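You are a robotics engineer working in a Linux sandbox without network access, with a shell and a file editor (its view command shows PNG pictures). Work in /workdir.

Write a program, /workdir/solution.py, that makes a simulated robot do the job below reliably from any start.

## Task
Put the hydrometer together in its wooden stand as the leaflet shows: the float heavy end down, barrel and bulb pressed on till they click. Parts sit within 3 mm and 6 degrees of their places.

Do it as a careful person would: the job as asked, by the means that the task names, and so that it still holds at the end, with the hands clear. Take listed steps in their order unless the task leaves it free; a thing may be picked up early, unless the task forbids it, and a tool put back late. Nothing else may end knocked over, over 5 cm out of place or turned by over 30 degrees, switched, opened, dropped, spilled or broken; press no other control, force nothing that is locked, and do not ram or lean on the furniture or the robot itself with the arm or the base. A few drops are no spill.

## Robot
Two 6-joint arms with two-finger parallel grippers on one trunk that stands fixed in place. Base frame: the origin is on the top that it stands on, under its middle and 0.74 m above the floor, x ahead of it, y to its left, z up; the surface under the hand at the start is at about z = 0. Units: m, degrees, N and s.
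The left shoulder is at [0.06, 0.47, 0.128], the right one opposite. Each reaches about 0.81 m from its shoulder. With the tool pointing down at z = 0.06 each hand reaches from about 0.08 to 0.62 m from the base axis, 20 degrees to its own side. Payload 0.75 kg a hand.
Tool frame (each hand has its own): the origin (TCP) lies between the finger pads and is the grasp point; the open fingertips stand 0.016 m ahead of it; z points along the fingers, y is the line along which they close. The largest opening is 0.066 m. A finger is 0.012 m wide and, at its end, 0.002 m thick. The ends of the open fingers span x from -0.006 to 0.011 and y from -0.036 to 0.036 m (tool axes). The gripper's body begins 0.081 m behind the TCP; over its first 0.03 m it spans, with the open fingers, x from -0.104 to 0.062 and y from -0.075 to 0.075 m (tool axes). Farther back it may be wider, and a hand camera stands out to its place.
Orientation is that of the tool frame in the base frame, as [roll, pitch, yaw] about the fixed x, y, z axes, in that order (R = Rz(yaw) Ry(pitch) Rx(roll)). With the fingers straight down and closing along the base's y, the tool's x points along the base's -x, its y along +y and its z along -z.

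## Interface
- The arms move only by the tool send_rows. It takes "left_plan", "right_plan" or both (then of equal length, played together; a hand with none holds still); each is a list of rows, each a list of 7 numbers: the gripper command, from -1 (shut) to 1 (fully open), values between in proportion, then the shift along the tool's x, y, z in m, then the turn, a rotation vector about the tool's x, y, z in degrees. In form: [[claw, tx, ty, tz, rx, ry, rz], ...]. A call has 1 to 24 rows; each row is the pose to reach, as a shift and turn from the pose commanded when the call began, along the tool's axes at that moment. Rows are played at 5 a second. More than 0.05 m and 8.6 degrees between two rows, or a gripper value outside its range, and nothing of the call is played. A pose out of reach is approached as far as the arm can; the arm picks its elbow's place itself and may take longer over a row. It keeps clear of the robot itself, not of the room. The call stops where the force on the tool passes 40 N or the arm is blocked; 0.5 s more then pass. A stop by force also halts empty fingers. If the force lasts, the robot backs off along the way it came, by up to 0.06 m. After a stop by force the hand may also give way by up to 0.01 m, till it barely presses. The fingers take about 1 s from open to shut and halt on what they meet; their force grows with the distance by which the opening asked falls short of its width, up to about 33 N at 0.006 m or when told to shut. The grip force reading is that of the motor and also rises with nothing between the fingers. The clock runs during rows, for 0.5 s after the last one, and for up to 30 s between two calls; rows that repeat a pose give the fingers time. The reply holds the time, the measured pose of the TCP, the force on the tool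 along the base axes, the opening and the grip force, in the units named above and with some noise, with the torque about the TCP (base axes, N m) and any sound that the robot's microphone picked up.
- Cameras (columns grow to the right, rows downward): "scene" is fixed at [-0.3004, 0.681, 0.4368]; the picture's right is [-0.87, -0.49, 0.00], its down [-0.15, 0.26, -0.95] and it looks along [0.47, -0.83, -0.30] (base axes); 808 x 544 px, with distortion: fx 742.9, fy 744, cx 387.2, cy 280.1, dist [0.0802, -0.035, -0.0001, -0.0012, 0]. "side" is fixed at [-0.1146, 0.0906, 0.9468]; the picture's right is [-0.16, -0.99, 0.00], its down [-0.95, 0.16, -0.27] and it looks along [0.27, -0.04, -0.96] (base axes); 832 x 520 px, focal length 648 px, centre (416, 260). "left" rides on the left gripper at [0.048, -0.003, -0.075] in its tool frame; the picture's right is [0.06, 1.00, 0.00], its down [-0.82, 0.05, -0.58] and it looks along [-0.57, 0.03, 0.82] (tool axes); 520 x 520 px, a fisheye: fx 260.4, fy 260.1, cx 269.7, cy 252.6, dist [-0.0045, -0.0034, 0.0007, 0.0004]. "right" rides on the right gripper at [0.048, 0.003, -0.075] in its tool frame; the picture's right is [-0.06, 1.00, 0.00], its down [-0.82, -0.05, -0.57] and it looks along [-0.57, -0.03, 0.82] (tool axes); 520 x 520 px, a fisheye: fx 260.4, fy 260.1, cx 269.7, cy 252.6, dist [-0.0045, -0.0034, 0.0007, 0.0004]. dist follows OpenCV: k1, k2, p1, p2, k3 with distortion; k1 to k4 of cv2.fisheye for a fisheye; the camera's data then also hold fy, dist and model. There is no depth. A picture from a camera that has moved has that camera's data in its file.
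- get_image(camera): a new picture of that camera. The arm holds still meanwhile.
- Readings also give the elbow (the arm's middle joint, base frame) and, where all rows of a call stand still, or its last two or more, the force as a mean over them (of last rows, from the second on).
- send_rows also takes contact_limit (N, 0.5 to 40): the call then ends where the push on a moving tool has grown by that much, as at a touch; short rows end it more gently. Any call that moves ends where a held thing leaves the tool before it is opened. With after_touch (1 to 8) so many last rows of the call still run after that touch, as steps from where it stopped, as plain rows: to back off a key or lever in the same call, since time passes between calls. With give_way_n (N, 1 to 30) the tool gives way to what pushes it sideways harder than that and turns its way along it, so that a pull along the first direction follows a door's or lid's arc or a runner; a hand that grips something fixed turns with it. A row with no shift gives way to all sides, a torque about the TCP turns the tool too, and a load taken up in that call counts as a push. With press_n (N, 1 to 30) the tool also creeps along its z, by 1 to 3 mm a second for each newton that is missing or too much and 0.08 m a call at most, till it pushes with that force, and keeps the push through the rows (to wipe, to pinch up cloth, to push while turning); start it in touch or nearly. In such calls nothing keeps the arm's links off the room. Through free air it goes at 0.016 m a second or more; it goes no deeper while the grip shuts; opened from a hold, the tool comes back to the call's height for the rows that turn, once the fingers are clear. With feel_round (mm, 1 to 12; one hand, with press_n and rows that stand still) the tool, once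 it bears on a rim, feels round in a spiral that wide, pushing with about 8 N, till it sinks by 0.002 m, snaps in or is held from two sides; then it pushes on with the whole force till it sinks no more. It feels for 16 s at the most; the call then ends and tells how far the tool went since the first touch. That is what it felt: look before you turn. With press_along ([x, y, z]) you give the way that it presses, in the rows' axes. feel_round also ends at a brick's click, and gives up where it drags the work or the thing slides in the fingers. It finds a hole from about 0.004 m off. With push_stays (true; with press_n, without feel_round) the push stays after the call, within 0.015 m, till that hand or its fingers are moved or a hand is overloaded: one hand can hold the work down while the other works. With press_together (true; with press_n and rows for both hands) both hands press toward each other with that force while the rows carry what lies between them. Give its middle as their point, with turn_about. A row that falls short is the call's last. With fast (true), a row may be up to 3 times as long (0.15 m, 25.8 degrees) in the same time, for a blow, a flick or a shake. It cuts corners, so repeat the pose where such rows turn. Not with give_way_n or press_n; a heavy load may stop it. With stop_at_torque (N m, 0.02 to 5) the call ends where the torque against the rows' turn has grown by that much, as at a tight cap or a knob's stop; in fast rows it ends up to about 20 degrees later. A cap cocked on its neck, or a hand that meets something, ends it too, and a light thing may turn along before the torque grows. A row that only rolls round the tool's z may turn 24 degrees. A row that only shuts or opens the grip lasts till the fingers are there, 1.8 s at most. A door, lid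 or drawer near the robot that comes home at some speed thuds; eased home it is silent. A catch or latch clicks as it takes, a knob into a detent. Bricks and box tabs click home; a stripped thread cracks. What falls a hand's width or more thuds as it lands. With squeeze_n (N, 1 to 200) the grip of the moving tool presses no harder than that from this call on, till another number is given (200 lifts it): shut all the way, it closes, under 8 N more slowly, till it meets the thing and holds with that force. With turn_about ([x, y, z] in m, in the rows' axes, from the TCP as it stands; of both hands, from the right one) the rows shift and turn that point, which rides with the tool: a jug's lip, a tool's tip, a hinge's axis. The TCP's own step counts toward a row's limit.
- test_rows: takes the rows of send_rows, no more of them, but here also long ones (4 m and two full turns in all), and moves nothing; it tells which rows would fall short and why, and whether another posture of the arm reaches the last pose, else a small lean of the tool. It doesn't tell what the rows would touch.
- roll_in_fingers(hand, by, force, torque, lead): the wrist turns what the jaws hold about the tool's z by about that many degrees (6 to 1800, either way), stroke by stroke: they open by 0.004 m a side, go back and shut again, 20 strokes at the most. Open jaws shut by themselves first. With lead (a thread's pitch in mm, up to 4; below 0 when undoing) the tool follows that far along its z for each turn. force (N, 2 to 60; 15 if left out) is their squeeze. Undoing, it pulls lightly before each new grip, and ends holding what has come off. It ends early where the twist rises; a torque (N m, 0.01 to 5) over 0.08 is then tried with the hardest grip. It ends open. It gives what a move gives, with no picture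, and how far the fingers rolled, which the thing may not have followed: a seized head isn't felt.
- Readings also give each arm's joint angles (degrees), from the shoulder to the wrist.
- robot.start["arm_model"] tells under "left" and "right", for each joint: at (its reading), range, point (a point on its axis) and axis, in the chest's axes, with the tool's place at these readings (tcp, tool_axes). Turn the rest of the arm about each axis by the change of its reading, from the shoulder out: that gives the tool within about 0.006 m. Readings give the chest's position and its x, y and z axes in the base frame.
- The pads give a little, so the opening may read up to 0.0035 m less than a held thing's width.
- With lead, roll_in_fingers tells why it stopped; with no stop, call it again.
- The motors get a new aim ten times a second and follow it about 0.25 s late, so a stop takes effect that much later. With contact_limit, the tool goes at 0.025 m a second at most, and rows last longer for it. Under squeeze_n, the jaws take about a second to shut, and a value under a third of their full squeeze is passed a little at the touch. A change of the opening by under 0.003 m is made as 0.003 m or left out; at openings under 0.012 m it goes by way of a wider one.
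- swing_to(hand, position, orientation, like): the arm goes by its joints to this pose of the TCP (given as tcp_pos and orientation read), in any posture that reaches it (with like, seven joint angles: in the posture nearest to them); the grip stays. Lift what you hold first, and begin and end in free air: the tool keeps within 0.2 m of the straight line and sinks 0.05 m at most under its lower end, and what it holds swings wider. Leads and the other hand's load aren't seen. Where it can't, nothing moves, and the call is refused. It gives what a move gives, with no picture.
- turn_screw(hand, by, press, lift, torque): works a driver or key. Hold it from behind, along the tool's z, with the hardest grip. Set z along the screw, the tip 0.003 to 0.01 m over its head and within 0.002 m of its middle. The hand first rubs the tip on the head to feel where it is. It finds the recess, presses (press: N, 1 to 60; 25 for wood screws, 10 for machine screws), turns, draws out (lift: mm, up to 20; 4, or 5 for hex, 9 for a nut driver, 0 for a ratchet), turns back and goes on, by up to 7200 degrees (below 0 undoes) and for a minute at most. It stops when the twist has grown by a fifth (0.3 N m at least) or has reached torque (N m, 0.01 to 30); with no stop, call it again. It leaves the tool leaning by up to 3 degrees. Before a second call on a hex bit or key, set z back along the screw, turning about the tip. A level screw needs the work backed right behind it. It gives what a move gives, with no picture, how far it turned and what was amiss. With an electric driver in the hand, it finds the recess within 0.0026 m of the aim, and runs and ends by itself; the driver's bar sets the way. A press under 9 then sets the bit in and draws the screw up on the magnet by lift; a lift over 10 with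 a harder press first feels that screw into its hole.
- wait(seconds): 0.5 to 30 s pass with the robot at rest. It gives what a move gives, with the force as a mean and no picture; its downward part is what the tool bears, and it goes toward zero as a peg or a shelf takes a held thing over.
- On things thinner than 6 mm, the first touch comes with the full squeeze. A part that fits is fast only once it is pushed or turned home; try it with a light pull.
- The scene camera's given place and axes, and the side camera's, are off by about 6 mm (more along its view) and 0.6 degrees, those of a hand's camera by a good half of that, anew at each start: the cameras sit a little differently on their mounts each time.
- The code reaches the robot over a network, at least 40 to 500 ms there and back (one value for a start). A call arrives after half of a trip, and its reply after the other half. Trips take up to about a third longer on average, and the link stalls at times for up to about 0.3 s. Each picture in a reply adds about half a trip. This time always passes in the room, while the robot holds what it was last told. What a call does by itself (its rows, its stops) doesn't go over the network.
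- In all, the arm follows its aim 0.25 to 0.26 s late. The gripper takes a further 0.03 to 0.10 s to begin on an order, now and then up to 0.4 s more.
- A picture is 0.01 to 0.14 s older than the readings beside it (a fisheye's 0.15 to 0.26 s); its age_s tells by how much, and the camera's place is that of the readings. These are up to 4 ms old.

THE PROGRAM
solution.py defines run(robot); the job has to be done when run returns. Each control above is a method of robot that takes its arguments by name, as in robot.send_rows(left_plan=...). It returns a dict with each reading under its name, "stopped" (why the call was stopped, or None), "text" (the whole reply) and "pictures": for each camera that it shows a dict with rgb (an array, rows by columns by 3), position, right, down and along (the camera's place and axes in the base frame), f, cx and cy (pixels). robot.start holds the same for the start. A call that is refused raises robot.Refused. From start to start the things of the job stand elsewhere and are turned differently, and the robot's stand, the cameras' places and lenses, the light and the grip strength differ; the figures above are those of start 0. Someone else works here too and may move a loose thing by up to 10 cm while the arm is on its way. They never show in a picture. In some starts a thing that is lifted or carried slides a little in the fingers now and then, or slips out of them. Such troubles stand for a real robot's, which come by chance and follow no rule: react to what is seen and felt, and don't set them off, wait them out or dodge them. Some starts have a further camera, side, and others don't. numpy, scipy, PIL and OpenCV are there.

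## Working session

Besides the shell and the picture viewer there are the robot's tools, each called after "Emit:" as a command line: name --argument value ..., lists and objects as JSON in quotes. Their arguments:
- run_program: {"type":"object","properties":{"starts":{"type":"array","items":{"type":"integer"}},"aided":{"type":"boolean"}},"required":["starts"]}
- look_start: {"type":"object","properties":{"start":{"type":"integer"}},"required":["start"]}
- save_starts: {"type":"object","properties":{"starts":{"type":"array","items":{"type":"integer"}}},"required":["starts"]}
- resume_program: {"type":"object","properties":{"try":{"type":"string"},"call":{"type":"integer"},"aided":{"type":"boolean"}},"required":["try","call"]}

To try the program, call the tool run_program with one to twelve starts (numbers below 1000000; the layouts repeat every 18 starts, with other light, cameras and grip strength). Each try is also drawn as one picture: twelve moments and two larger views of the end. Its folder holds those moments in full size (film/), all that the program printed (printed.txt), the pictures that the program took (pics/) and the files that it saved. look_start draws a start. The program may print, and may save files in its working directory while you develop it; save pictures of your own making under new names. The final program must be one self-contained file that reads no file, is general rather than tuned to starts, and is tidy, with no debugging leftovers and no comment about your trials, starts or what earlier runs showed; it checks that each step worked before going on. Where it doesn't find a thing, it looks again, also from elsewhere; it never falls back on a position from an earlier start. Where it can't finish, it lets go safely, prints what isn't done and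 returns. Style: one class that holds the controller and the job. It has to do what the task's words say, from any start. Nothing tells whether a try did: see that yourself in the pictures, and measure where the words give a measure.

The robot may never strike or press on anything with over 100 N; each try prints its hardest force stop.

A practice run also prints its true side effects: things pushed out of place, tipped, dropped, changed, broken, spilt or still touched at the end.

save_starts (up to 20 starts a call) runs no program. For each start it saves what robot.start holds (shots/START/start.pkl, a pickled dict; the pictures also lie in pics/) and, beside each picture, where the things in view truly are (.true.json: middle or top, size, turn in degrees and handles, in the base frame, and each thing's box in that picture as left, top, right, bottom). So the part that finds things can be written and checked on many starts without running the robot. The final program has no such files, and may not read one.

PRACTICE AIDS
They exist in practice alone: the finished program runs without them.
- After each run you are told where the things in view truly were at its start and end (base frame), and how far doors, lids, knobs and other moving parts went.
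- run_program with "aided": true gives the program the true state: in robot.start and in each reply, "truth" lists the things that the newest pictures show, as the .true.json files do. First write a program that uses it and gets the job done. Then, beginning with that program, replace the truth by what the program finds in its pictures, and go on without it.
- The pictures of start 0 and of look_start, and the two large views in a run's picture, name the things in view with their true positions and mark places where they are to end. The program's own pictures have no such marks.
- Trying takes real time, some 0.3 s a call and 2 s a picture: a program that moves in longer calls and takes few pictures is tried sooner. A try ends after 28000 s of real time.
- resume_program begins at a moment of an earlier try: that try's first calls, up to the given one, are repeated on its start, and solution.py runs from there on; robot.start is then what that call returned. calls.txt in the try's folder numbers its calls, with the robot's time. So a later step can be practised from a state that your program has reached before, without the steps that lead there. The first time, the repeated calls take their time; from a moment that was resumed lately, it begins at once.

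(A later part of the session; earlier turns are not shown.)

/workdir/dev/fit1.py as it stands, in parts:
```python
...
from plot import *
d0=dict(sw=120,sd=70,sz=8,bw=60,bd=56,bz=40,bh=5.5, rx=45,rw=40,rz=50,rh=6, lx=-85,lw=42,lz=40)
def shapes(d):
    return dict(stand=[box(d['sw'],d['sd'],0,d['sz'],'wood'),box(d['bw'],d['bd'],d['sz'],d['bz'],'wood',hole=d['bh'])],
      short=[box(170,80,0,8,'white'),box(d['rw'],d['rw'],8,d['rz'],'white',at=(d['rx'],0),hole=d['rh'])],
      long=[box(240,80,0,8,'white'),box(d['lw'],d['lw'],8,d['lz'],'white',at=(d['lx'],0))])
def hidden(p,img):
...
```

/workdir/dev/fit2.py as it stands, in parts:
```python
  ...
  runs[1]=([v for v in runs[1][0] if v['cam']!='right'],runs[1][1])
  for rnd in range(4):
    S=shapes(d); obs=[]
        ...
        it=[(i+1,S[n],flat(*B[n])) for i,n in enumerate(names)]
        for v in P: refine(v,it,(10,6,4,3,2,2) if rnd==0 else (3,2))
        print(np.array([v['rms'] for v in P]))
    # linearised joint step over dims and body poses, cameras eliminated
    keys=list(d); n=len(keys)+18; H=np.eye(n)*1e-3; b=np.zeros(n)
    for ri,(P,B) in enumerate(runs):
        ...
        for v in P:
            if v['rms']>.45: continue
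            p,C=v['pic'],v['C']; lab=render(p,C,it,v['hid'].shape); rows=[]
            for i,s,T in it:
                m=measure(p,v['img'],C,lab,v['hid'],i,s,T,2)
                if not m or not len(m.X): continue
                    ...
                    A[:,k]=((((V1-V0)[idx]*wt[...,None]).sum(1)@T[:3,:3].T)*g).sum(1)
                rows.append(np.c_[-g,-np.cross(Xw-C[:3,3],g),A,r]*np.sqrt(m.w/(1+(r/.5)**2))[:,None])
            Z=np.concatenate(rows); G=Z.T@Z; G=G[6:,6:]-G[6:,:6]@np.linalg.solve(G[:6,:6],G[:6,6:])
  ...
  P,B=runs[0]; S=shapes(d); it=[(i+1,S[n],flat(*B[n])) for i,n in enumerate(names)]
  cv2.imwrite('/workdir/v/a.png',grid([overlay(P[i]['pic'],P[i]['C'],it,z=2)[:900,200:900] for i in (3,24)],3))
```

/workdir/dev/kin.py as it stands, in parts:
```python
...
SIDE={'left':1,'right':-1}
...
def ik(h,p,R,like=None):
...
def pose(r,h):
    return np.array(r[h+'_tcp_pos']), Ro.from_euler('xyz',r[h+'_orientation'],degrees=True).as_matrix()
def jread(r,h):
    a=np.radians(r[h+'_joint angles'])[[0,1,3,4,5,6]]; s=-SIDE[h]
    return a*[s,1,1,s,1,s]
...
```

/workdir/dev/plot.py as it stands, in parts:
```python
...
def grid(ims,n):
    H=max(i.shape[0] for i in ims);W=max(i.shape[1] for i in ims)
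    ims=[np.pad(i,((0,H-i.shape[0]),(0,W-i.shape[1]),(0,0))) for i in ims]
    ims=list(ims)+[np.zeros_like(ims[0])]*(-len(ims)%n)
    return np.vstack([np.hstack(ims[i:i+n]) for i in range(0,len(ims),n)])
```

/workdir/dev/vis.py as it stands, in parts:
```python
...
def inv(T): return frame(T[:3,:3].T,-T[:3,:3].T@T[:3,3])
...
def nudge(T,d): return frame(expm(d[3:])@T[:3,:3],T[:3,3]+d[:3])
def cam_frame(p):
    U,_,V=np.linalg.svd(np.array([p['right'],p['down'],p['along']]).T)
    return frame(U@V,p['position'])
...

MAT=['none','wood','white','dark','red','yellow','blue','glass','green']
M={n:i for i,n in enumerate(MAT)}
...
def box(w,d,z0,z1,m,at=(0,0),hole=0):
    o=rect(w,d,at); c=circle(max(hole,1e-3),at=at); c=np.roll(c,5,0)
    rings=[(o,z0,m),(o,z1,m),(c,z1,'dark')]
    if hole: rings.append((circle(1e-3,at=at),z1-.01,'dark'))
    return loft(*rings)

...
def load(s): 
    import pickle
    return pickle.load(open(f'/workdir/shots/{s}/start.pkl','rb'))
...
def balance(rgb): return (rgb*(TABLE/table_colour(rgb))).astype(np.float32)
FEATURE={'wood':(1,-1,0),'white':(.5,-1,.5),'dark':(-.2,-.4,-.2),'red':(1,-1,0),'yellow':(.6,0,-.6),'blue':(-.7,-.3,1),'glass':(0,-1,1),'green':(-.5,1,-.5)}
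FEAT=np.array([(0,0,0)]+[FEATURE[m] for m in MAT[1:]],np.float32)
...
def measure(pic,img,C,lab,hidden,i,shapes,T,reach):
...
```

View /workdir/v/a.png

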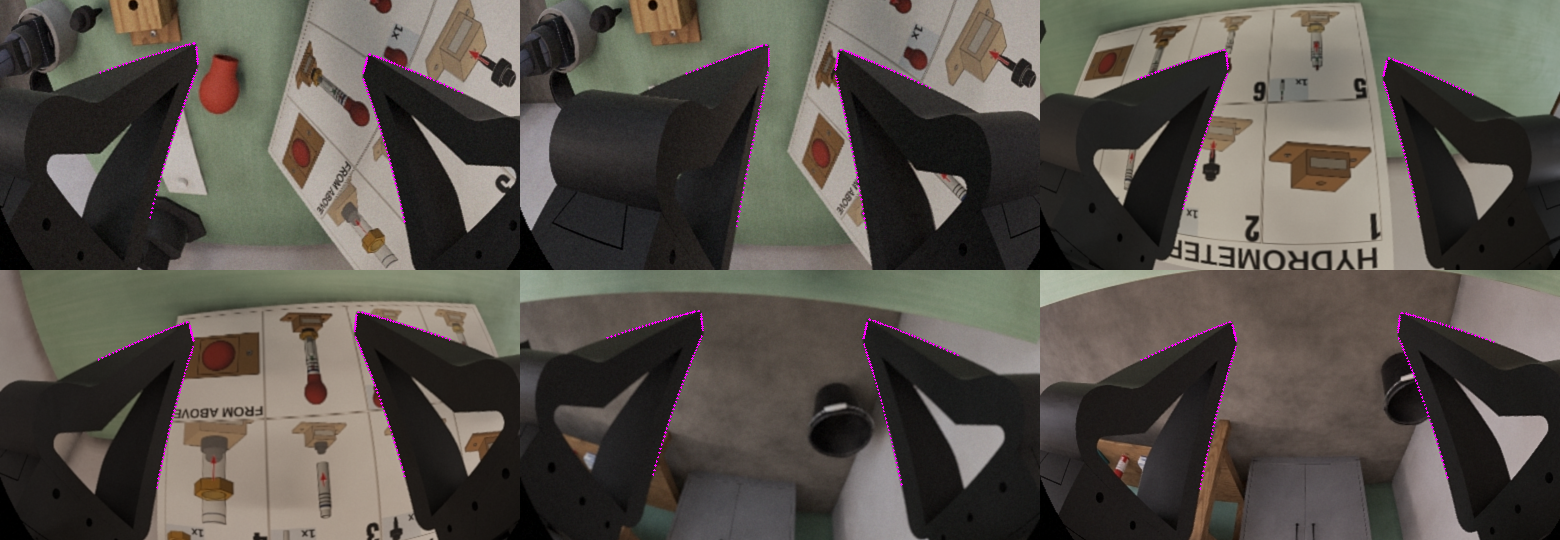

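```bash
cd /workdir
cd dev; cat > /tmp/t.py <<'E'
import sys; sys.path.insert(0,'/workdir/dev')
from vis import *; from plot import *; import pickle
P=pickle.load(open('/workdir/runs/008_start0/pics.pkl','rb'))
Q=pickle.load(open('/workdir/runs/008_start6/pics.pkl','rb'))
g=lambda a:(255*(a[:,:,::-1]/255.)**.8).astype(np.uint8)
ims=[cv2.resize(g(p['pic']['rgb'])[0:330,40:480],None,fx=1.2,fy=1.2,interpolation=cv2.INTER_CUBIC) for p in (P[24],P[25],P[26],P[60],P[61],P[45],Q[24],Q[25],Q[26])]
cv2.imwrite('/workdir/v/a.png',grid(ims,3))
E
python /tmp/t.py
```

```text
(no output)
```

View /workdir/v/a.png

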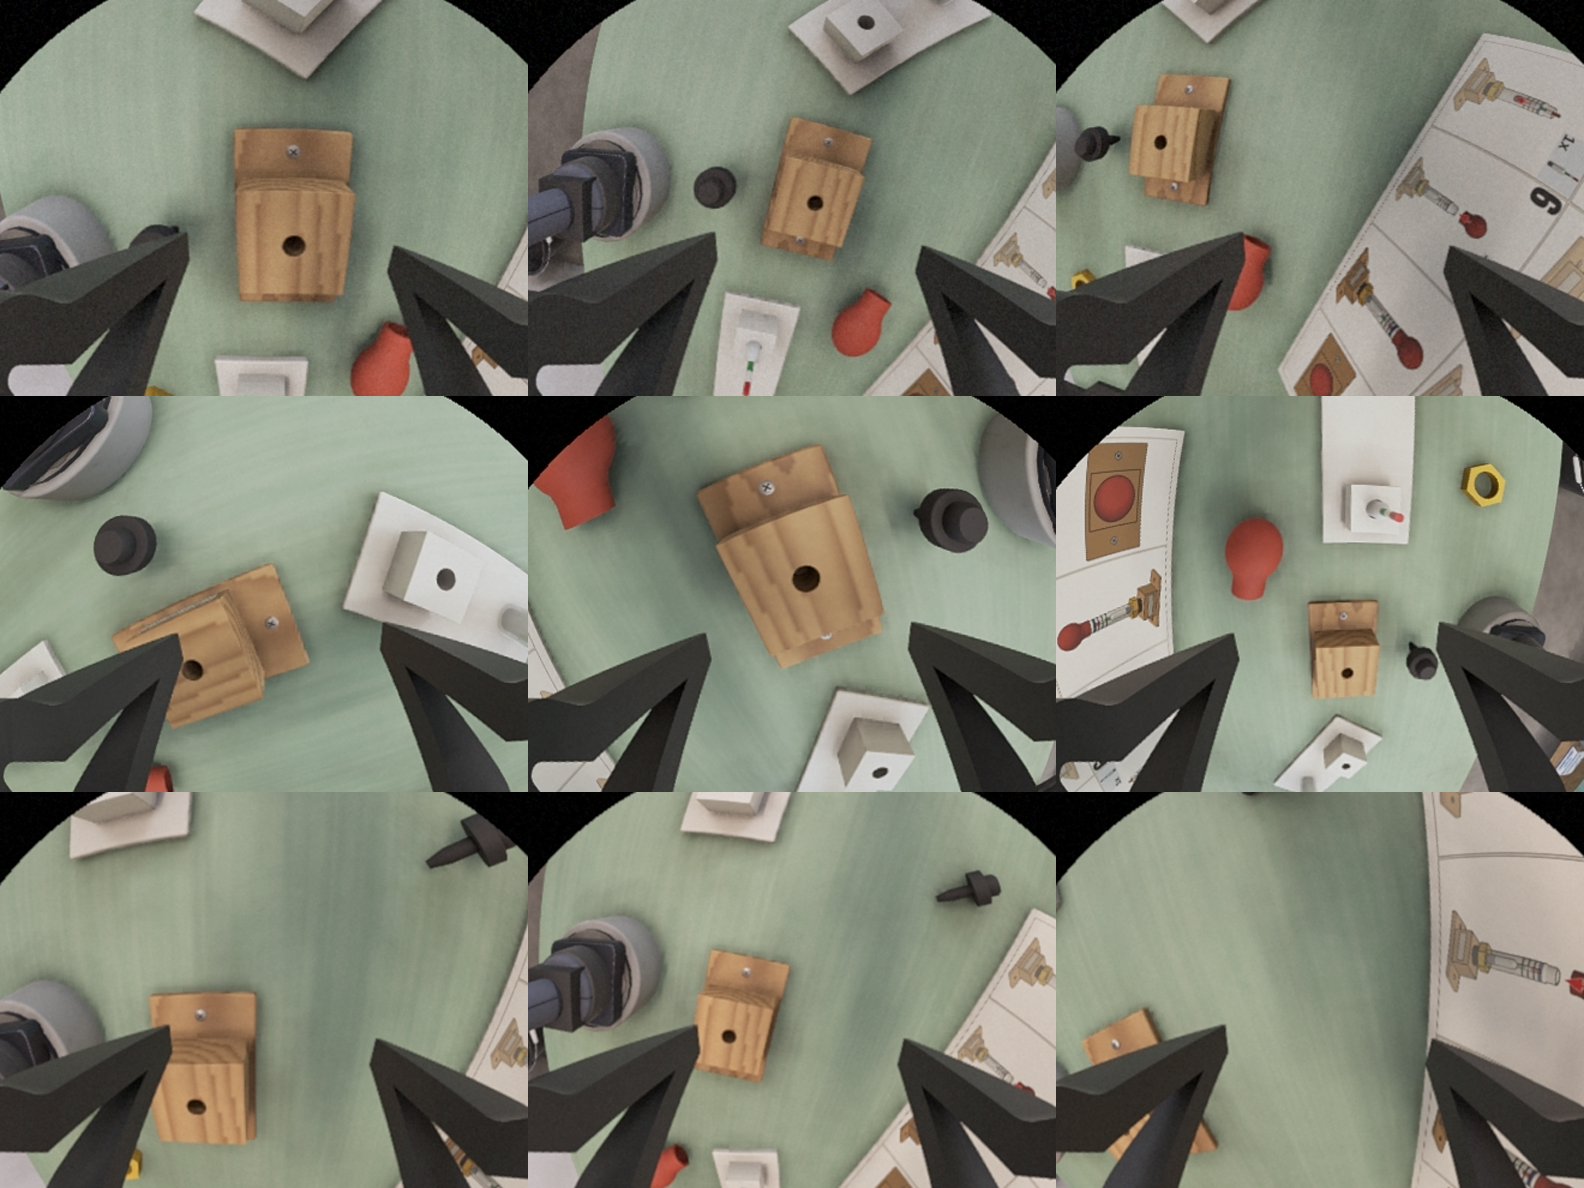

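```bash
cd /workdir/dev; python - <<'E'
s=open('fit1.py').read()
s=s.replace("d0=dict(sw=120,sd=70,sz=8,bw=60,bd=56,bz=40,bh=5.5, rx=45,rw=40,rz=50,rh=6, lx=-85,lw=42,lz=40)","d0=dict(sw=120,sd=70,sz=7,bw=60,bd=60,bz=45,bh=5.7, rx=45,rw=40,rz=47,rh=6, lx=-85,lw=40,lz=40,pz=8)")
s=s.replace("box(170,80,0,8,'white')","box(170,80,0,d['pz'],'white')").replace("box(240,80,0,8,'white')","box(240,80,0,d['pz'],'white')")
open('fit1.py','w').write(s)
s=open('fit2.py').read()
s=s.replace("for rnd in range(4):","runs[0][1]['stand']=np.array([.178,.020,np.radians(-91)])\n  for rnd in range(7):").replace("if rnd==0 else (3,2)","if rnd<2 else (3,2)").replace("m=measure(p,v['img'],C,lab,v['hid'],i,s,T,2)","m=measure(p,v['img'],C,lab,v['hid'],i,s,T,5 if rnd<3 else 2)").replace("(1+(r/.5)**2)","(1+(r/(1.5 if rnd<3 else .5))**2)").replace("v['rms']>.45","v['rms']>(.9 if rnd<3 else .45)")
s=s.replace("z=2)[:900,200:900] for i in (3,24)],3)","z=2)[:760,200:900] for i in (3,24,45,49)],2)")
open('fit2.py','w').write(s)
E
time python fit2.py | tail -12
```

```text
[0.22 0.16 0.21 0.22 0.19 0.21 0.29 0.2  0.2  0.23 0.22 0.24 0.2  0.23 0.22 0.25 0.27 0.24 0.2  0.22 0.22 0.18 0.19 0.22 0.26 0.24 0.2  0.15 0.15 0.14 0.15 0.14 0.17 0.18 0.22 0.15 0.18 0.14 0.17
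 0.2  0.15 0.16 0.15 0.14 0.19 0.13 0.18 0.17 0.12 0.17]
[0.18 0.14 0.21 0.17 0.2  0.17 0.19 0.2  0.19 0.22 0.17 0.18 0.22 0.17 0.2  0.18 0.18 0.21 0.18 0.15 0.18 0.19 0.17 0.22 0.21 0.18]
{'short': array([ 203.1 ,  202.92, -125.74]), 'long': array([ 159.9 , -219.92,  -90.  ]), 'stand': array([179.83,  19.95, -90.01])}
{'short': array([ 85.04, 215.48, -90.37]), 'long': array([ 193.96, -305.48,  -74.84]), 'stand': array([129.96, -30.26, -90.05])}
{'sw': 119.57, 'sd': 69.64, 'sz': 4.98, 'bw': 59.68, 'bd': 60.21, 'bz': 41.86, 'bh': 5.76, 'rx': 45.14, 'rw': 40.34, 'rz': 41.93, 'rh': 5.77, 'lx': -83.77, 'lw': 40.48, 'lz': 37.96, 'pz': 5.2}
[0.22 0.16 0.21 0.22 0.19 0.21 0.3  0.21 0.2  0.24 0.22 0.25 0.2  0.24 0.23 0.25 0.27 0.24 0.18 0.22 0.22 0.18 0.19 0.23 0.25 0.24 0.18 0.15 0.15 0.14 0.15 0.14 0.17 0.18 0.21 0.15 0.18 0.14 0.16
 0.19 0.14 0.15 0.15 0.13 0.2  0.14 0.17 0.17 0.12 0.17]
[0.18 0.14 0.21 0.18 0.21 0.16 0.19 0.2  0.19 0.22 0.16 0.18 0.22 0.18 0.2  0.17 0.18 0.2  0.18 0.15 0.18 0.18 0.17 0.21 0.2  0.17]
{'short': array([ 203.09,  202.85, -125.74]), 'long': array([ 159.9 , -219.85,  -90.01]), 'stand': array([179.83,  19.95, -90.01])}
{'short': array([ 85.06, 215.39, -90.37]), 'long': array([ 193.94, -305.38,  -74.84]), 'stand': array([129.97, -30.27, -90.05])}
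{'sw': 119.53, 'sd': 69.62, 'sz': 4.94, 'bw': 59.65, 'bd': 60.18, 'bz': 41.83, 'bh': 5.76, 'rx': 45.14, 'rw': 40.32, 'rz': 41.89, 'rh': 5.77, 'lx': -83.85, 'lw': 40.44, 'lz': 37.94, 'pz': 5.13}
real	0m34.600s
user	0m40.147s
sys	0m1.611s
```

View /workdir/v/a.png

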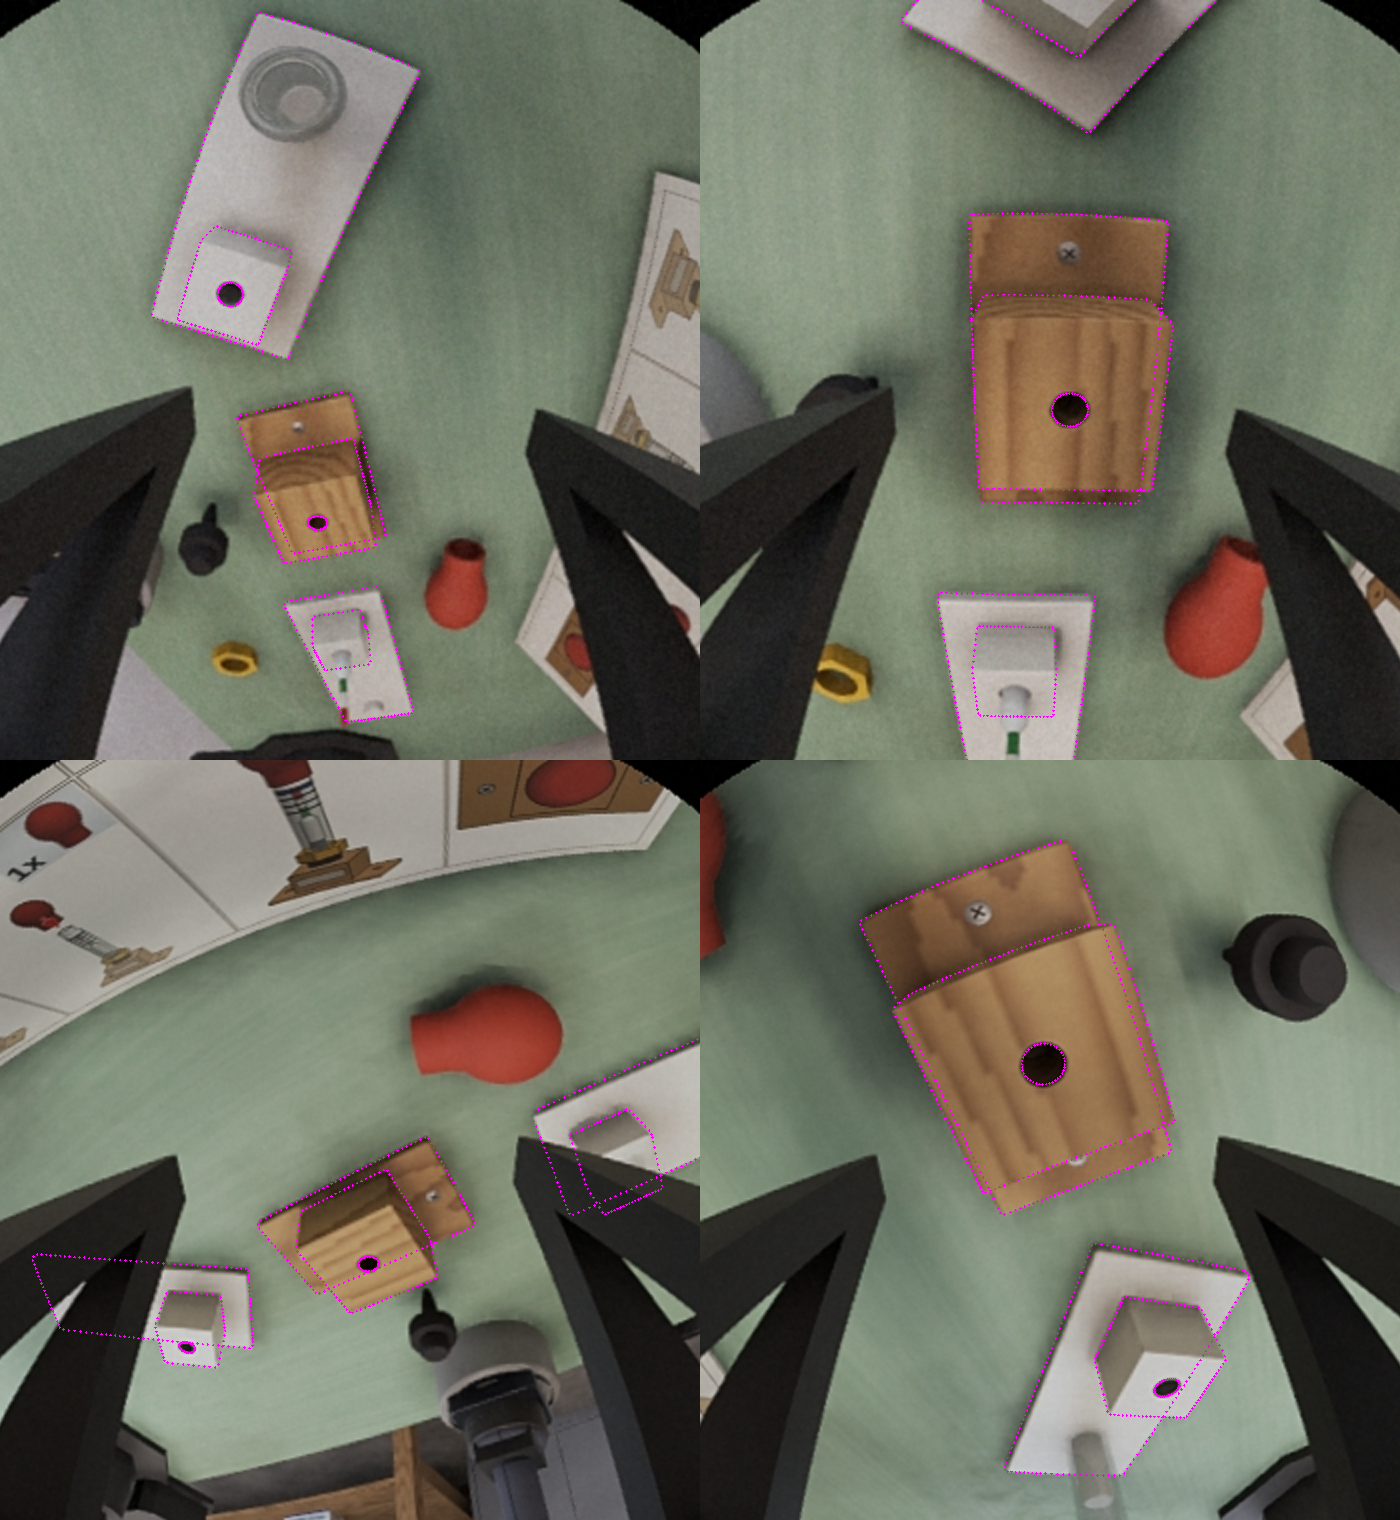

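```bash
cd /workdir/dev; cat > /tmp/t.py <<'E'
import sys; sys.path.insert(0,'/workdir/dev')
from vis import *; from plot import *; import pickle
P=pickle.load(open('/workdir/runs/008_start0/pics.pkl','rb'))
Q=pickle.load(open('/workdir/runs/008_start6/pics.pkl','rb'))
F=[p for p in P if p['tag'] in ('far','stand','')]
g=lambda a:(255*(a[:,:,::-1]/255.)**.7).astype(np.uint8)
c=lambda p,x,y:cv2.resize(g(p['pic']['rgb'])[y:y+100,x:x+150],None,fx=5,fy=5,interpolation=cv2.INTER_CUBIC)
cv2.imwrite('/workdir/v/a.png',grid([c(F[24],200,0),c(F[24],200,270),c(F[45],210,170),c(F[49],260,220),c(F[45],120,230),c(Q[24],80,0)],2))
E
python /tmp/t.py
```

```text
(no output)
```

View /workdir/v/a.png

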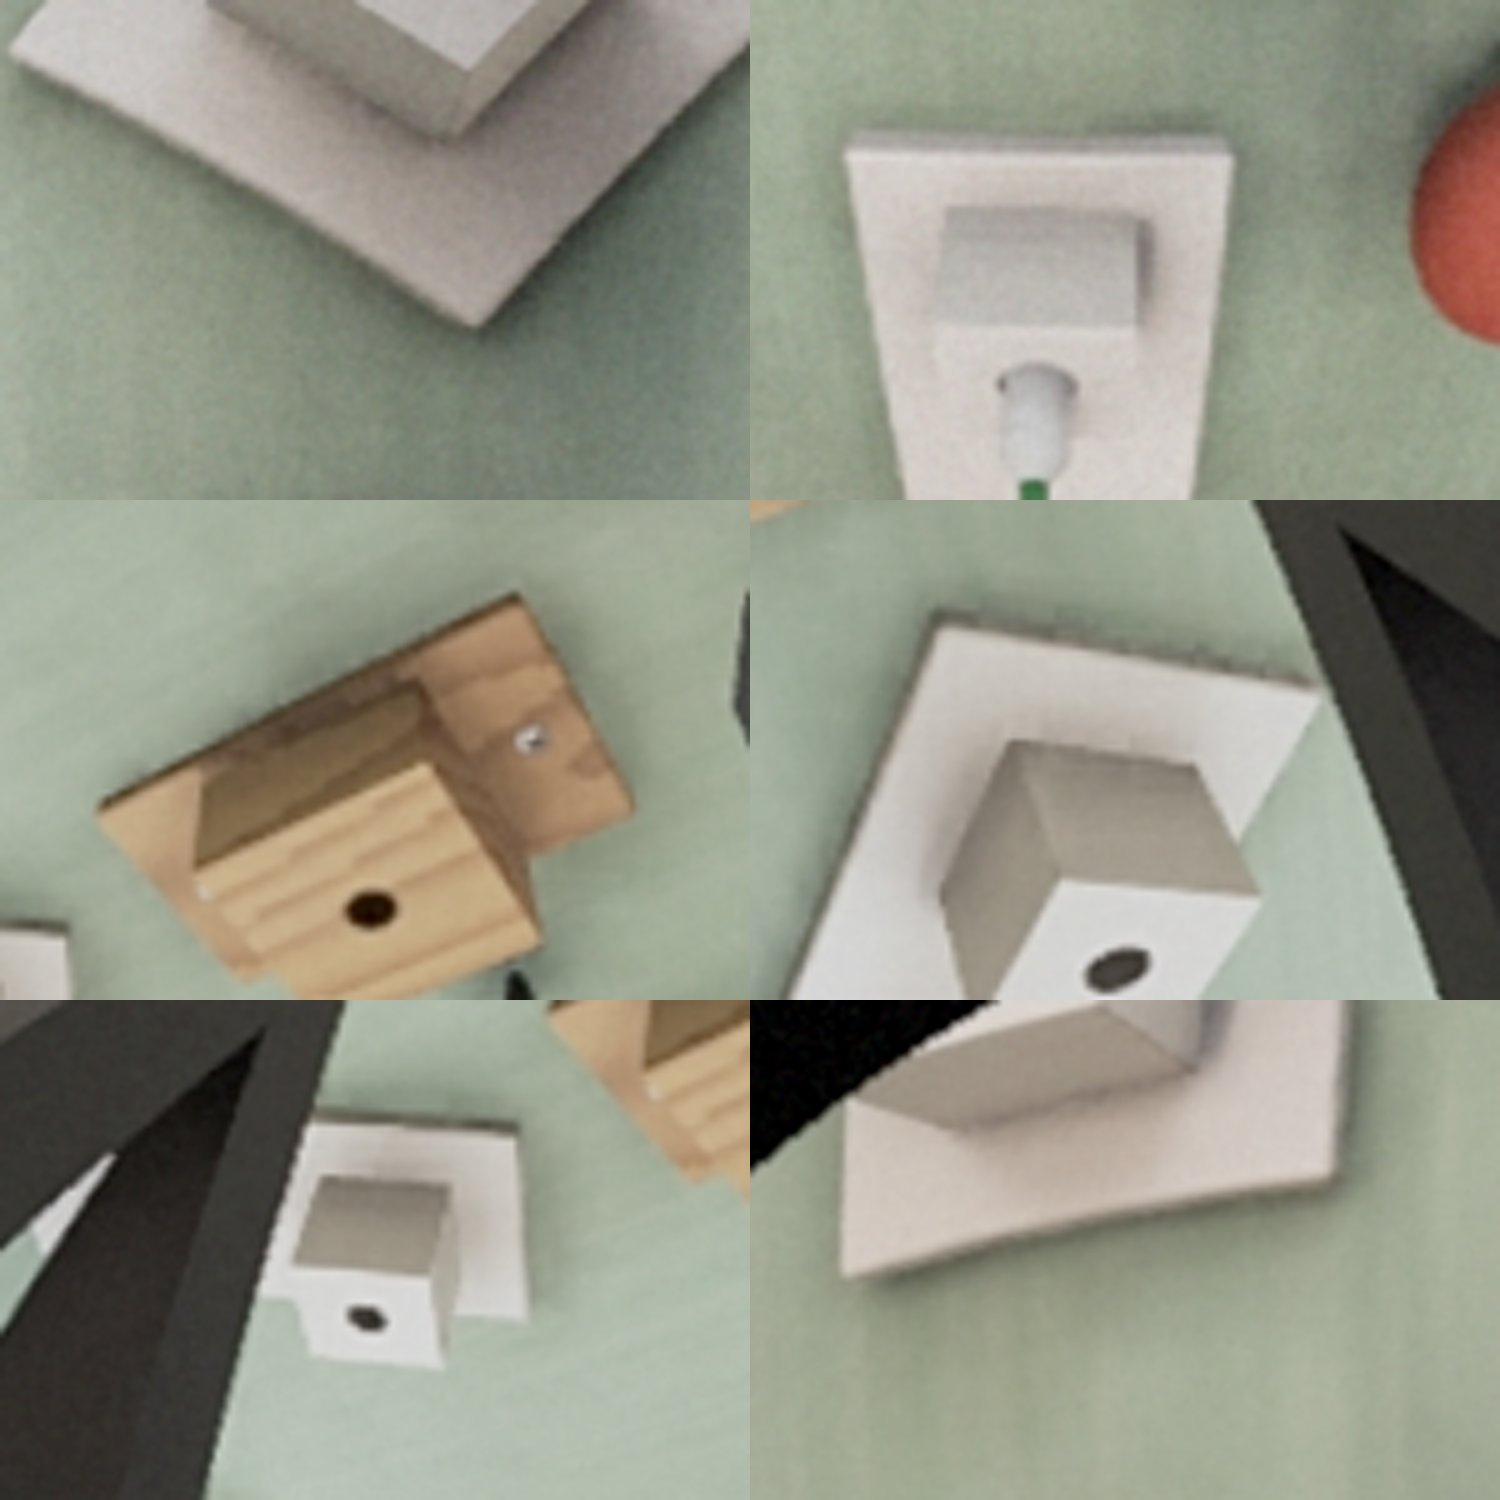

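```bash
cd /workdir/dev; python - <<'E'
s=open('vis.py').read()
s=s.replace("'glass','green']","'glass','green','side']").replace("'green':(-.5,1,-.5)}","'green':(-.5,1,-.5),'side':(0,0,0)}")
s=s.replace("'wood':(1,-1,0),'white':(.5,-1,.5)","'wood':(1,-.5,-.2),'white':(.5,-.4,.5)")
s=s.replace("rings=[(o,z0,m),(o,z1,m)","rings=[(o,z0,'side'),(o,z1,m)")
open('vis.py','w').write(s)
s=open('fit1.py').read()
s=s.replace("sz=7","sz=8").replace("rz=47","rz=45")
open('fit1.py','w').write(s)
s=open('fit2.py').read()
s=s.replace("H=np.eye(n)*1e-3;","H=np.eye(n)*1e-3; H[keys.index('pz'),keys.index('pz')]=1e9;").replace(".178,.020,np.radians(-91)",".18,.020,np.radians(-90)")
open('fit2.py','w').write(s)
E
time python fit2.py | tail -6
cat > kid.py <<'E'
from vis import *; from kin import *; from plot import *; import pickle
from scipy.optimize import least_squares
np.set_printoptions(precision=2,suppress=True,linewidth=200)
def MOUNT(h):
    s=SIDE[h]; return cam_frame(dict(right=[.0598*s,.9982,0],down=[-.8165,.049*s,-.5752],along=[-.5742,.0343*s,.818],position=[.048,-.003*s,-.075]))
D={(0, 'left'): [-2.76, -4.71,  1.83, -1.55,  2.45, -2.13], (0, 'right'): [-4.31, -1.7 , -0.39,  2.19,  4.63,  0.62], (1, 'left'): [ -1.84,   1.13,   1.87,   0.02,  -0.23, -11.1 ]}
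runs,d=pickle.load(open('/tmp/fit2.pkl','rb'))
out={}
for (ri,h),dd in D.items():
    Mo=nudge(MOUNT(h),np.array(dd)/1000); rows=[]
    for v in runs[ri][0]:
        if v['cam']!=h: continue
        T=v['C']@inv(Mo); q=ik(h,*pose(v['r'],h),jread(v['r'],h)); qt=ik(h,T[:3,3],T[:3,:3],q)
        print(np.degrees(q).round(0),np.degrees(qt-q),np.degrees(q-v['qc'][h]),(np.sqrt(np.diag(v['cov']))*[1000,1000,1000,57,57,57]).round(1)[[0,3]])
        rows.append((q,qt-q,v['qc'][h],T,v['cov']))
    out[ri,h]=rows; print()
pickle.dump(out,open('/tmp/kid.pkl','wb'))
E
python kid.py
```

```text
[0.1  0.09 0.12 0.12 0.11 0.11 0.17 0.13 0.14 0.11 0.12 0.12 0.12 0.13 0.16 0.1  0.15 0.12 0.09 0.12 0.11 0.13 0.1  0.13 0.23 0.14 0.1  0.11 0.1  0.12 0.13 0.09 0.1  0.13 0.12 0.09 0.13 0.09 0.12
 0.13 0.11 0.09 0.08 0.08 0.14 0.11 0.1  0.09 0.16 0.16]
[0.09 0.11 0.1  0.09 0.15 0.13 0.21 0.12 0.12 0.2  0.11 0.1  0.09 0.1  0.11 0.13 0.11 0.13 0.13 0.06 0.09 0.12 0.12 0.12 0.15 0.13]
{'short': array([ 203.17,  203.5 , -125.75]), 'long': array([ 159.83, -220.5 ,  -89.99]), 'stand': array([179.97,  20.  , -89.93])}
{'short': array([ 84.95, 215.99, -90.33]), 'long': array([ 194.05, -305.99,  -74.85]), 'stand': array([130.19, -30.17, -89.92])}
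{'sw': 119.81, 'sd': 69.43, 'sz': 7.83, 'bw': 60.3, 'bd': 60.05, 'bz': 44.94, 'bh': 5.84, 'rx': 45.22, 'rw': 40.25, 'rz': 44.92, 'rh': 5.8, 'lx': -84.88, 'lw': 40.27, 'lz': 40.69, 'pz': 8.0}
[-56.   4.  83.   1.  81.  70.] [ 0.94  0.81 -1.68 -0.14  2.7   3.6 ] [-0.28  0.16 -0.04  0.14 -0.11 -0.47] [0.7 0. ]
[-59.  -8. 104.  -3.  76.  45.] [ 1.32  0.44 -1.   -0.35  2.47  3.93] [ 0.33  0.55  0.03  0.23 -0.34  0.38] [0.6 0. ]
[-54.  13.  79.  -9.  84.  92.] [ 0.77  0.8  -1.73  0.02  2.88  3.27] [ 0.   -0.74  0.74  0.05 -0.44  0.09] [0.5 0.1]
[-53.   5.  75. -25.  95. -89.] [ 0.97  0.78 -1.54 -0.07  2.86  3.14] [-0.2   0.33  0.78  0.38  0.08  0.35] [1.1 0.1]
[-41.  -7.  94. -17.  80. 125.] [ 1.03  0.91 -1.4  -0.2   2.68  3.44] [ 0.35  0.13  0.21 -0.25 -0.03  0.3 ] [1.1 0.1]
[-72.   2.  76. -12. 114. -36.] [ 0.87 -0.48  0.05  0.49  1.83  3.6 ] [-0.13 -0.78  0.72  0.39 -0.55  0.16] [1.3 0.1]
[-56.   6.  73.  -4. 104.  65.] [ 0.96  0.96 -1.92  0.04  2.87  3.36] [-0.03 -0.87  0.81  0.05 -0.19 -0.13] [0.9 0.1]
[-50.   1.  81. -10.  81. 126.] [ 0.95  1.12 -1.96 -0.26  2.97  3.36] [0.07 0.31 0.27 0.13 0.04 0.1 ] [1.1 0.1]
[-65.  31.  42. -16. 116. -80.] [ 0.5   0.91 -2.42  0.27  3.17  2.81] [-0.14 -0.43  0.19  0.46 -0.1   0.31] [0.8 0.1]
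[-61.  -7. 105. -12.  78.  34.] [ 1.21  0.37 -0.87 -0.09  2.48  3.64] [-0.25  0.32 -0.17  0.24  0.14 -0.23] [0.6 0. ]
[-50.  -4. 101. -11.  64. 146.] [ 0.76  0.86 -1.64 -0.01  2.87  3.37] [ 0.05 -0.68  0.85 -0.23 -0.02  0.32] [0.7 0.1]
[-63.  -4. 104.  -5.  69. 119.] [ 1.22  0.64 -1.27 -0.3   2.77  3.88] [ 0.01  0.28  0.18 -0.07 -0.7   0.34] [0.4 0. ]
[-38.  -8.  96. -18.  95.  35.] [ 0.97  0.83 -1.21 -0.02  2.39  3.35] [ 0.21  0.16  0.91 -0.09 -0.52  0.65] [1.  0.1]
[ -68.   30.   33.    1.  102. -165.] [ 0.7   1.09 -2.77  0.03  3.22  3.18] [-0.04 -0.48  0.41  0.27 -0.2   0.32] [1.  0.1]
[-77.  36.  43.   8. 119.  19.] [ 0.7   0.7  -1.87  0.38  2.74  3.46] [-0.   -0.05 -0.56  0.27  0.27 -0.19] [0.5 0. ]
[-62.  26.  52.   3. 113.  67.] [ 0.68  1.2  -2.64  0.29  3.23  3.38] [-0.05  0.68  0.26  0.21 -0.07 -0.07] [0.7 0. ]
[-71.  27.  43.   1. 114.  75.] [ 0.8   0.96 -2.43  0.12  3.12  3.35] [-0.18 -0.98  1.24  0.46 -0.52 -0.21] [0.8 0.1]
[-66.  12.  73.   0.  96.  17.] [ 0.96  0.54 -1.36 -0.06  2.5   3.42] [-0.12  0.67 -0.14  0.21  0.3   0.24] [0.6 0. ]
[-59.   6.  77.   0. 102.  13.] [ 1.05  0.66 -1.46  0.08  2.5   3.63] [-0.2   0.45  0.15  0.26 -0.66  0.16] [1.  0.1]
[-69.   5.  86.  -9.  86. -30.] [ 0.97  0.08 -0.58 -0.05  2.17  3.5 ] [-0.09  0.24  0.29  0.4   0.03  0.28] [0.7 0.1]
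[-63.  32.  49.  -6. 114.  76.] [ 0.71  1.13 -2.54  0.17  3.3   3.16] [-0.1  -0.73  0.42  0.14 -0.29 -0.2 ] [0.5 0.1]
[-52.  14.  62.  -9. 113.  59.] [ 0.79  1.26 -2.46  0.1   3.15  3.16] [-0.09  0.41  0.12  0.   -0.04  0.26] [0.9 0.1]
[-76.  19.  85.   0.  75.  14.] [ 0.93  0.22 -0.91 -0.15  2.49  3.61] [-0.19 -0.85  0.18  0.35 -0.04 -0.27] [0.3 0. ]
[-77.  19.  70.   0.  91.  -1.] [ 0.86  0.29 -1.07 -0.06  2.46  3.35] [ 4.22 -6.59 -5.94  0.4  12.54 80.43] [0.6 0. ]

[  50.   -5.   99.    9.   82. -111.] [-0.87 -0.63  0.59  1.59 -0.6  -3.6 ] [ 0.36  0.64 -0.39 -0.24  0.12  0.35] [0.8 0.1]
[ 63.  16.  66.   5.  97. -33.] [-0.35 -0.34 -0.28  1.3  -0.1  -3.05] [ -16.49  -30.47   48.7     5.79  -21.13 -105.59] [0.7 0.1]
[ 63.  16.  66.   5.  97. -33.] [-0.34 -0.33 -0.3   1.3  -0.09 -3.09] [ -15.54    7.55  -16.71    4.78   16.64 -125.89] [0.7 0.1]
[ 63.  30.  43.  -6. 107. -66.] [-0.37 -0.6   0.37  1.36 -0.6  -3.07] [  5.03  25.4  -50.62 -26.08  16.52 -49.3 ] [0.6 0. ]
[  59.   27.   48.   -3.   98. -113.] [-0.23 -0.54  0.2   0.98 -0.46 -3.01] [0. 0. 0. 0. 0. 0.] [1.  0.1]
[77. -7. 95. -1. 86. 65.] [ 0.05 -0.87  0.48  1.   -0.84 -2.66] [ -0.37   2.54  -2.93  -0.65   0.71 -10.25] [0.9 0. ]
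[ 72.  25.  60.  16.  93. 134.] [-0.35 -0.95  0.81  1.28 -1.04 -3.19] [ 3.09  3.79 -6.76 -1.28  4.69 -6.08] [0.6 0. ]
[ 64.   6.  84.   6.  89. -26.] [-0.47 -0.51 -0.01  1.42 -0.23 -3.21] [ 1.94  5.16 -6.71 -1.03  2.32 -7.56] [0.6 0.1]
[ 68.  33.  48.  16. 102. 106.] [-0.44 -0.71  0.57  1.45 -0.91 -3.15] [  3.24   5.79 -10.85  -1.44   6.64  -5.3 ] [0.5 0.1]
[ 72.  15.  58.   5. 108.  25.] [-0.62 -0.53  0.02  1.66 -0.45 -3.15] [ 2.08  5.12 -7.09 -1.43  3.03 -7.23] [1.2 0.1]
[  68.   28.   52.    0.  103. -110.] [-0.43 -0.87  0.81  1.33 -0.84 -3.12] [ 3.5   5.1  -9.31 -1.7   4.25 -6.29] [0.6 0. ]
[ 75.  21.  57.  -2. 105.   7.] [-0.4  -0.54  0.    1.48 -0.42 -3.08] [ 2.6   4.49 -6.21 -1.91  1.95 -7.89] [0.8 0.1]
[ 71.  -3.  94.  11.  78. -17.] [-0.44 -0.65  0.13  1.47 -0.35 -3.15] [ 0.39  3.64 -4.15  0.01  2.53 -9.06] [0.9 0.1]
[ 64.  -3.  89.  10.  88. -17.] [-0.14 -0.65 -0.05  1.14 -0.25 -2.78] [ 0.61  4.17 -4.6  -0.21  1.99 -8.99] [1.  0.1]
[ 70.   6.  90.  12.  74. 109.] [-0.27 -0.76  0.4   1.19 -0.72 -3.  ] [ 1.34  2.66 -5.22 -0.33  3.65 -8.29] [0.6 0. ]
[77. -5. 95.  1. 82. 64.] [-0.03 -0.89  0.45  1.11 -0.8  -2.81] [-3.28  6.74 -3.94  4.09 -4.11  7.49] [0.9 0. ]
[ 60.  -4. 106.   1.  64. -94.] [-0.36 -0.57  0.13  1.26 -0.27 -3.26] [-0.81  4.35 -0.66  3.36 -3.78  9.23] [0.6 0.1]
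[  51.   12.   80.   22.   80. -112.] [-0.36 -0.5   0.17  1.14 -0.4  -3.09] [-3.    2.34  2.46  4.31 -5.82  5.82] [0.5 0.1]
[72. 25. 65.  5. 89. -7.] [-0.2  -0.6   0.17  1.23 -0.46 -2.95] [-4.44  6.94 -8.14  5.13 -0.08  5.51] [0.4 0. ]
[ 57.  29.  55.   5.  97. -91.] [-0.44 -0.72  0.79  1.37 -0.86 -3.28] [-2.37  3.2   0.76  5.29 -3.82 17.62] [0.5 0. ]
[ 64.  11.  78.   7.  92. -36.] [-0.38 -0.44 -0.04  1.37 -0.21 -3.13] [ 0.7   6.67 -2.89  5.54 -4.09 19.83] [0.6 0.1]
[67.  3. 97.  9. 64.  9.] [-0.39 -0.69  0.3   1.51 -0.5  -3.19] [ 3.96  7.67 -3.9  -1.11 -6.66 23.32] [0.6 0.1]
[77. 44. 43.  5. 92. 97.] [-0.24 -0.94  1.03  1.32 -1.27 -3.  ] [ -4.18  19.14 -33.02   4.91  13.62  15.71] [0.3 0. ]
[73. 33. 65.  5. 81.  2.] [-0.26 -0.74  0.64  1.45 -0.85 -3.06] [ -2.62  13.1  -19.1    5.03   5.09  16.27] [0.2 0. ]

[-56.   5.  84.   0.  81.  70.] [ 0.23  0.98 -1.72  0.81  2.12  2.76] [-0.16  0.37  0.16 -0.09 -0.06 -0.13] [0.8 0.1]
[-59.  -8. 104.  -4.  76.  45.] [ 0.61  0.65 -1.11  0.58  1.91  3.06] [ 0.29  0.07  0.32  0.02 -0.36  0.37] [0.6 0. ]
[-54.  13.  79.  -9.  84.  92.] [ 0.1   0.87 -1.68  0.94  2.14  2.38] [-0.06 -0.72  0.83  0.09 -0.32 -0.35] [0.8 0.1]
[-53.   5.  75. -26.  95. -90.] [ 0.59  0.9  -1.33  0.39  2.    2.64] [-0.01  0.27  0.58  0.06  0.26  0.26] [1.  0.1]
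[-41.  -7.  94. -16.  80. 125.] [-0.04  1.13 -1.62  0.87  1.91  2.26] [ 0.29  0.26  0.   -0.12  0.31  0.08] [1.4 0.1]
[-72.   2.  76. -12. 115. -37.] [ 0.74  0.74 -1.28  0.65  2.03  2.91] [-0.15 -0.95  0.91  0.19 -0.45  0.14] [1.5 0.1]
[-56.   6.  73.  -4. 104.  64.] [ 0.21  1.24 -2.12  0.9   2.32  2.64] [-0.04 -0.88  0.86 -0.18 -0.01 -0.29] [1.1 0.1]
[-50.   2.  81. -10.  81. 126.] [ 0.15  1.15 -1.85  0.77  2.19  2.58] [ 0.08  0.47  0.05  0.04  0.17 -0.14] [1.2 0.1]
[-65.  31.  43. -16. 115. -81.] [ 0.43  1.08 -2.09  0.47  2.36  2.42] [-0.24 -0.86  0.86  0.4  -0.68  0.16] [0.7 0.1]
[-61.  -7. 105. -12.  78.  34.] [ 0.52  0.66 -1.17  0.79  2.05  2.75] [-0.07  0.12  0.02  0.07 -0.02 -0.48] [0.5 0.1]
[-50.  -4. 101. -11.  64. 146.] [ 0.12  0.82 -1.38  0.86  2.    2.51] [-0.09 -0.74  0.71 -0.24  0.13 -0.06] [0.7 0.1]
[-63.  -5. 104.  -5.  69. 119.] [ 0.43  0.63 -1.02  0.68  1.9   2.86] [ 0.11  0.13  0.29 -0.01 -0.8   0.23] [0.6 0.1]
[-38.  -8.  96. -18.  95.  35.] [ 0.25  0.93 -1.48  0.82  2.    2.35] [ 0.48  0.27  0.93 -0.41 -0.32  0.92] [0.9 0.1]
[ -68.   31.   33.    1.  102. -165.] [ 0.27  1.45 -2.91  0.67  2.63  2.62] [ 0.15 -0.13 -0.37  0.03  0.41  0.17] [1.2 0.1]
[-77.  36.  43.   8. 119.  18.] [ 0.54  1.16 -2.27  0.69  2.4   3.13] [-0.01 -0.42 -0.35  0.08 -0.32 -0.97] [0.5 0. ]
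[-62.  25.  52.   3. 112.  66.] [ 0.24  1.   -2.13  0.93  2.34  2.72] [-0.05  0.49  0.47  0.08 -0.36 -0.99] [0.9 0.1]
[-71.  27.  43.   1. 114.  75.] [ 0.29  1.46 -2.9   0.86  2.74  2.93] [-0.12 -0.81  0.94  0.48 -0.58 -0.74] [1.  0.1]
[-66.  12.  73.   0.  95.  16.] [ 0.43  0.97 -1.89  0.67  2.37  2.89] [-0.31  0.5   0.18  0.31 -0.18 -0.54] [0.7 0.1]
[-59.   5.  77.   0. 102.  12.] [ 0.48  0.96 -1.65  0.72  2.12  2.87] [-0.33  0.09  0.51  0.26 -0.88 -0.47] [1.  0.1]
[-69.   5.  86.  -9.  86. -31.] [ 0.56  0.45 -0.81  0.55  1.72  2.88] [-0.03  0.27  0.41  0.29 -0.39 -0.22] [0.7 0.1]
[-63.  31.  51.  -7. 114.  76.] [ 0.17  1.24 -2.32  0.89  2.49  2.55] [-0.19 -1.3   1.55 -0.03 -1.11 -0.66] [0.7 0.1]
[-51.  14.  63.  -9. 113.  58.] [ 0.14  1.41 -2.43  0.88  2.54  2.47] [-0.03  0.26  0.65  0.14 -0.61 -0.19] [1.  0.1]
[-76.  19.  84.   0.  75.  13.] [ 0.47  0.41 -0.83  0.55  1.81  2.95] [-0.28 -0.67 -0.12  0.41 -0.12 -0.88] [0.3 0. ]
[-77.  19.  71.   0.  91.  -0.] [ 0.48  0.62 -1.22  0.55  2.    2.84] [ 4.31 -6.7  -5.47  0.4  12.08 80.72] [0.7 0.1]

real	0m32.199s
user	0m39.429s
sys	0m0.775s
```

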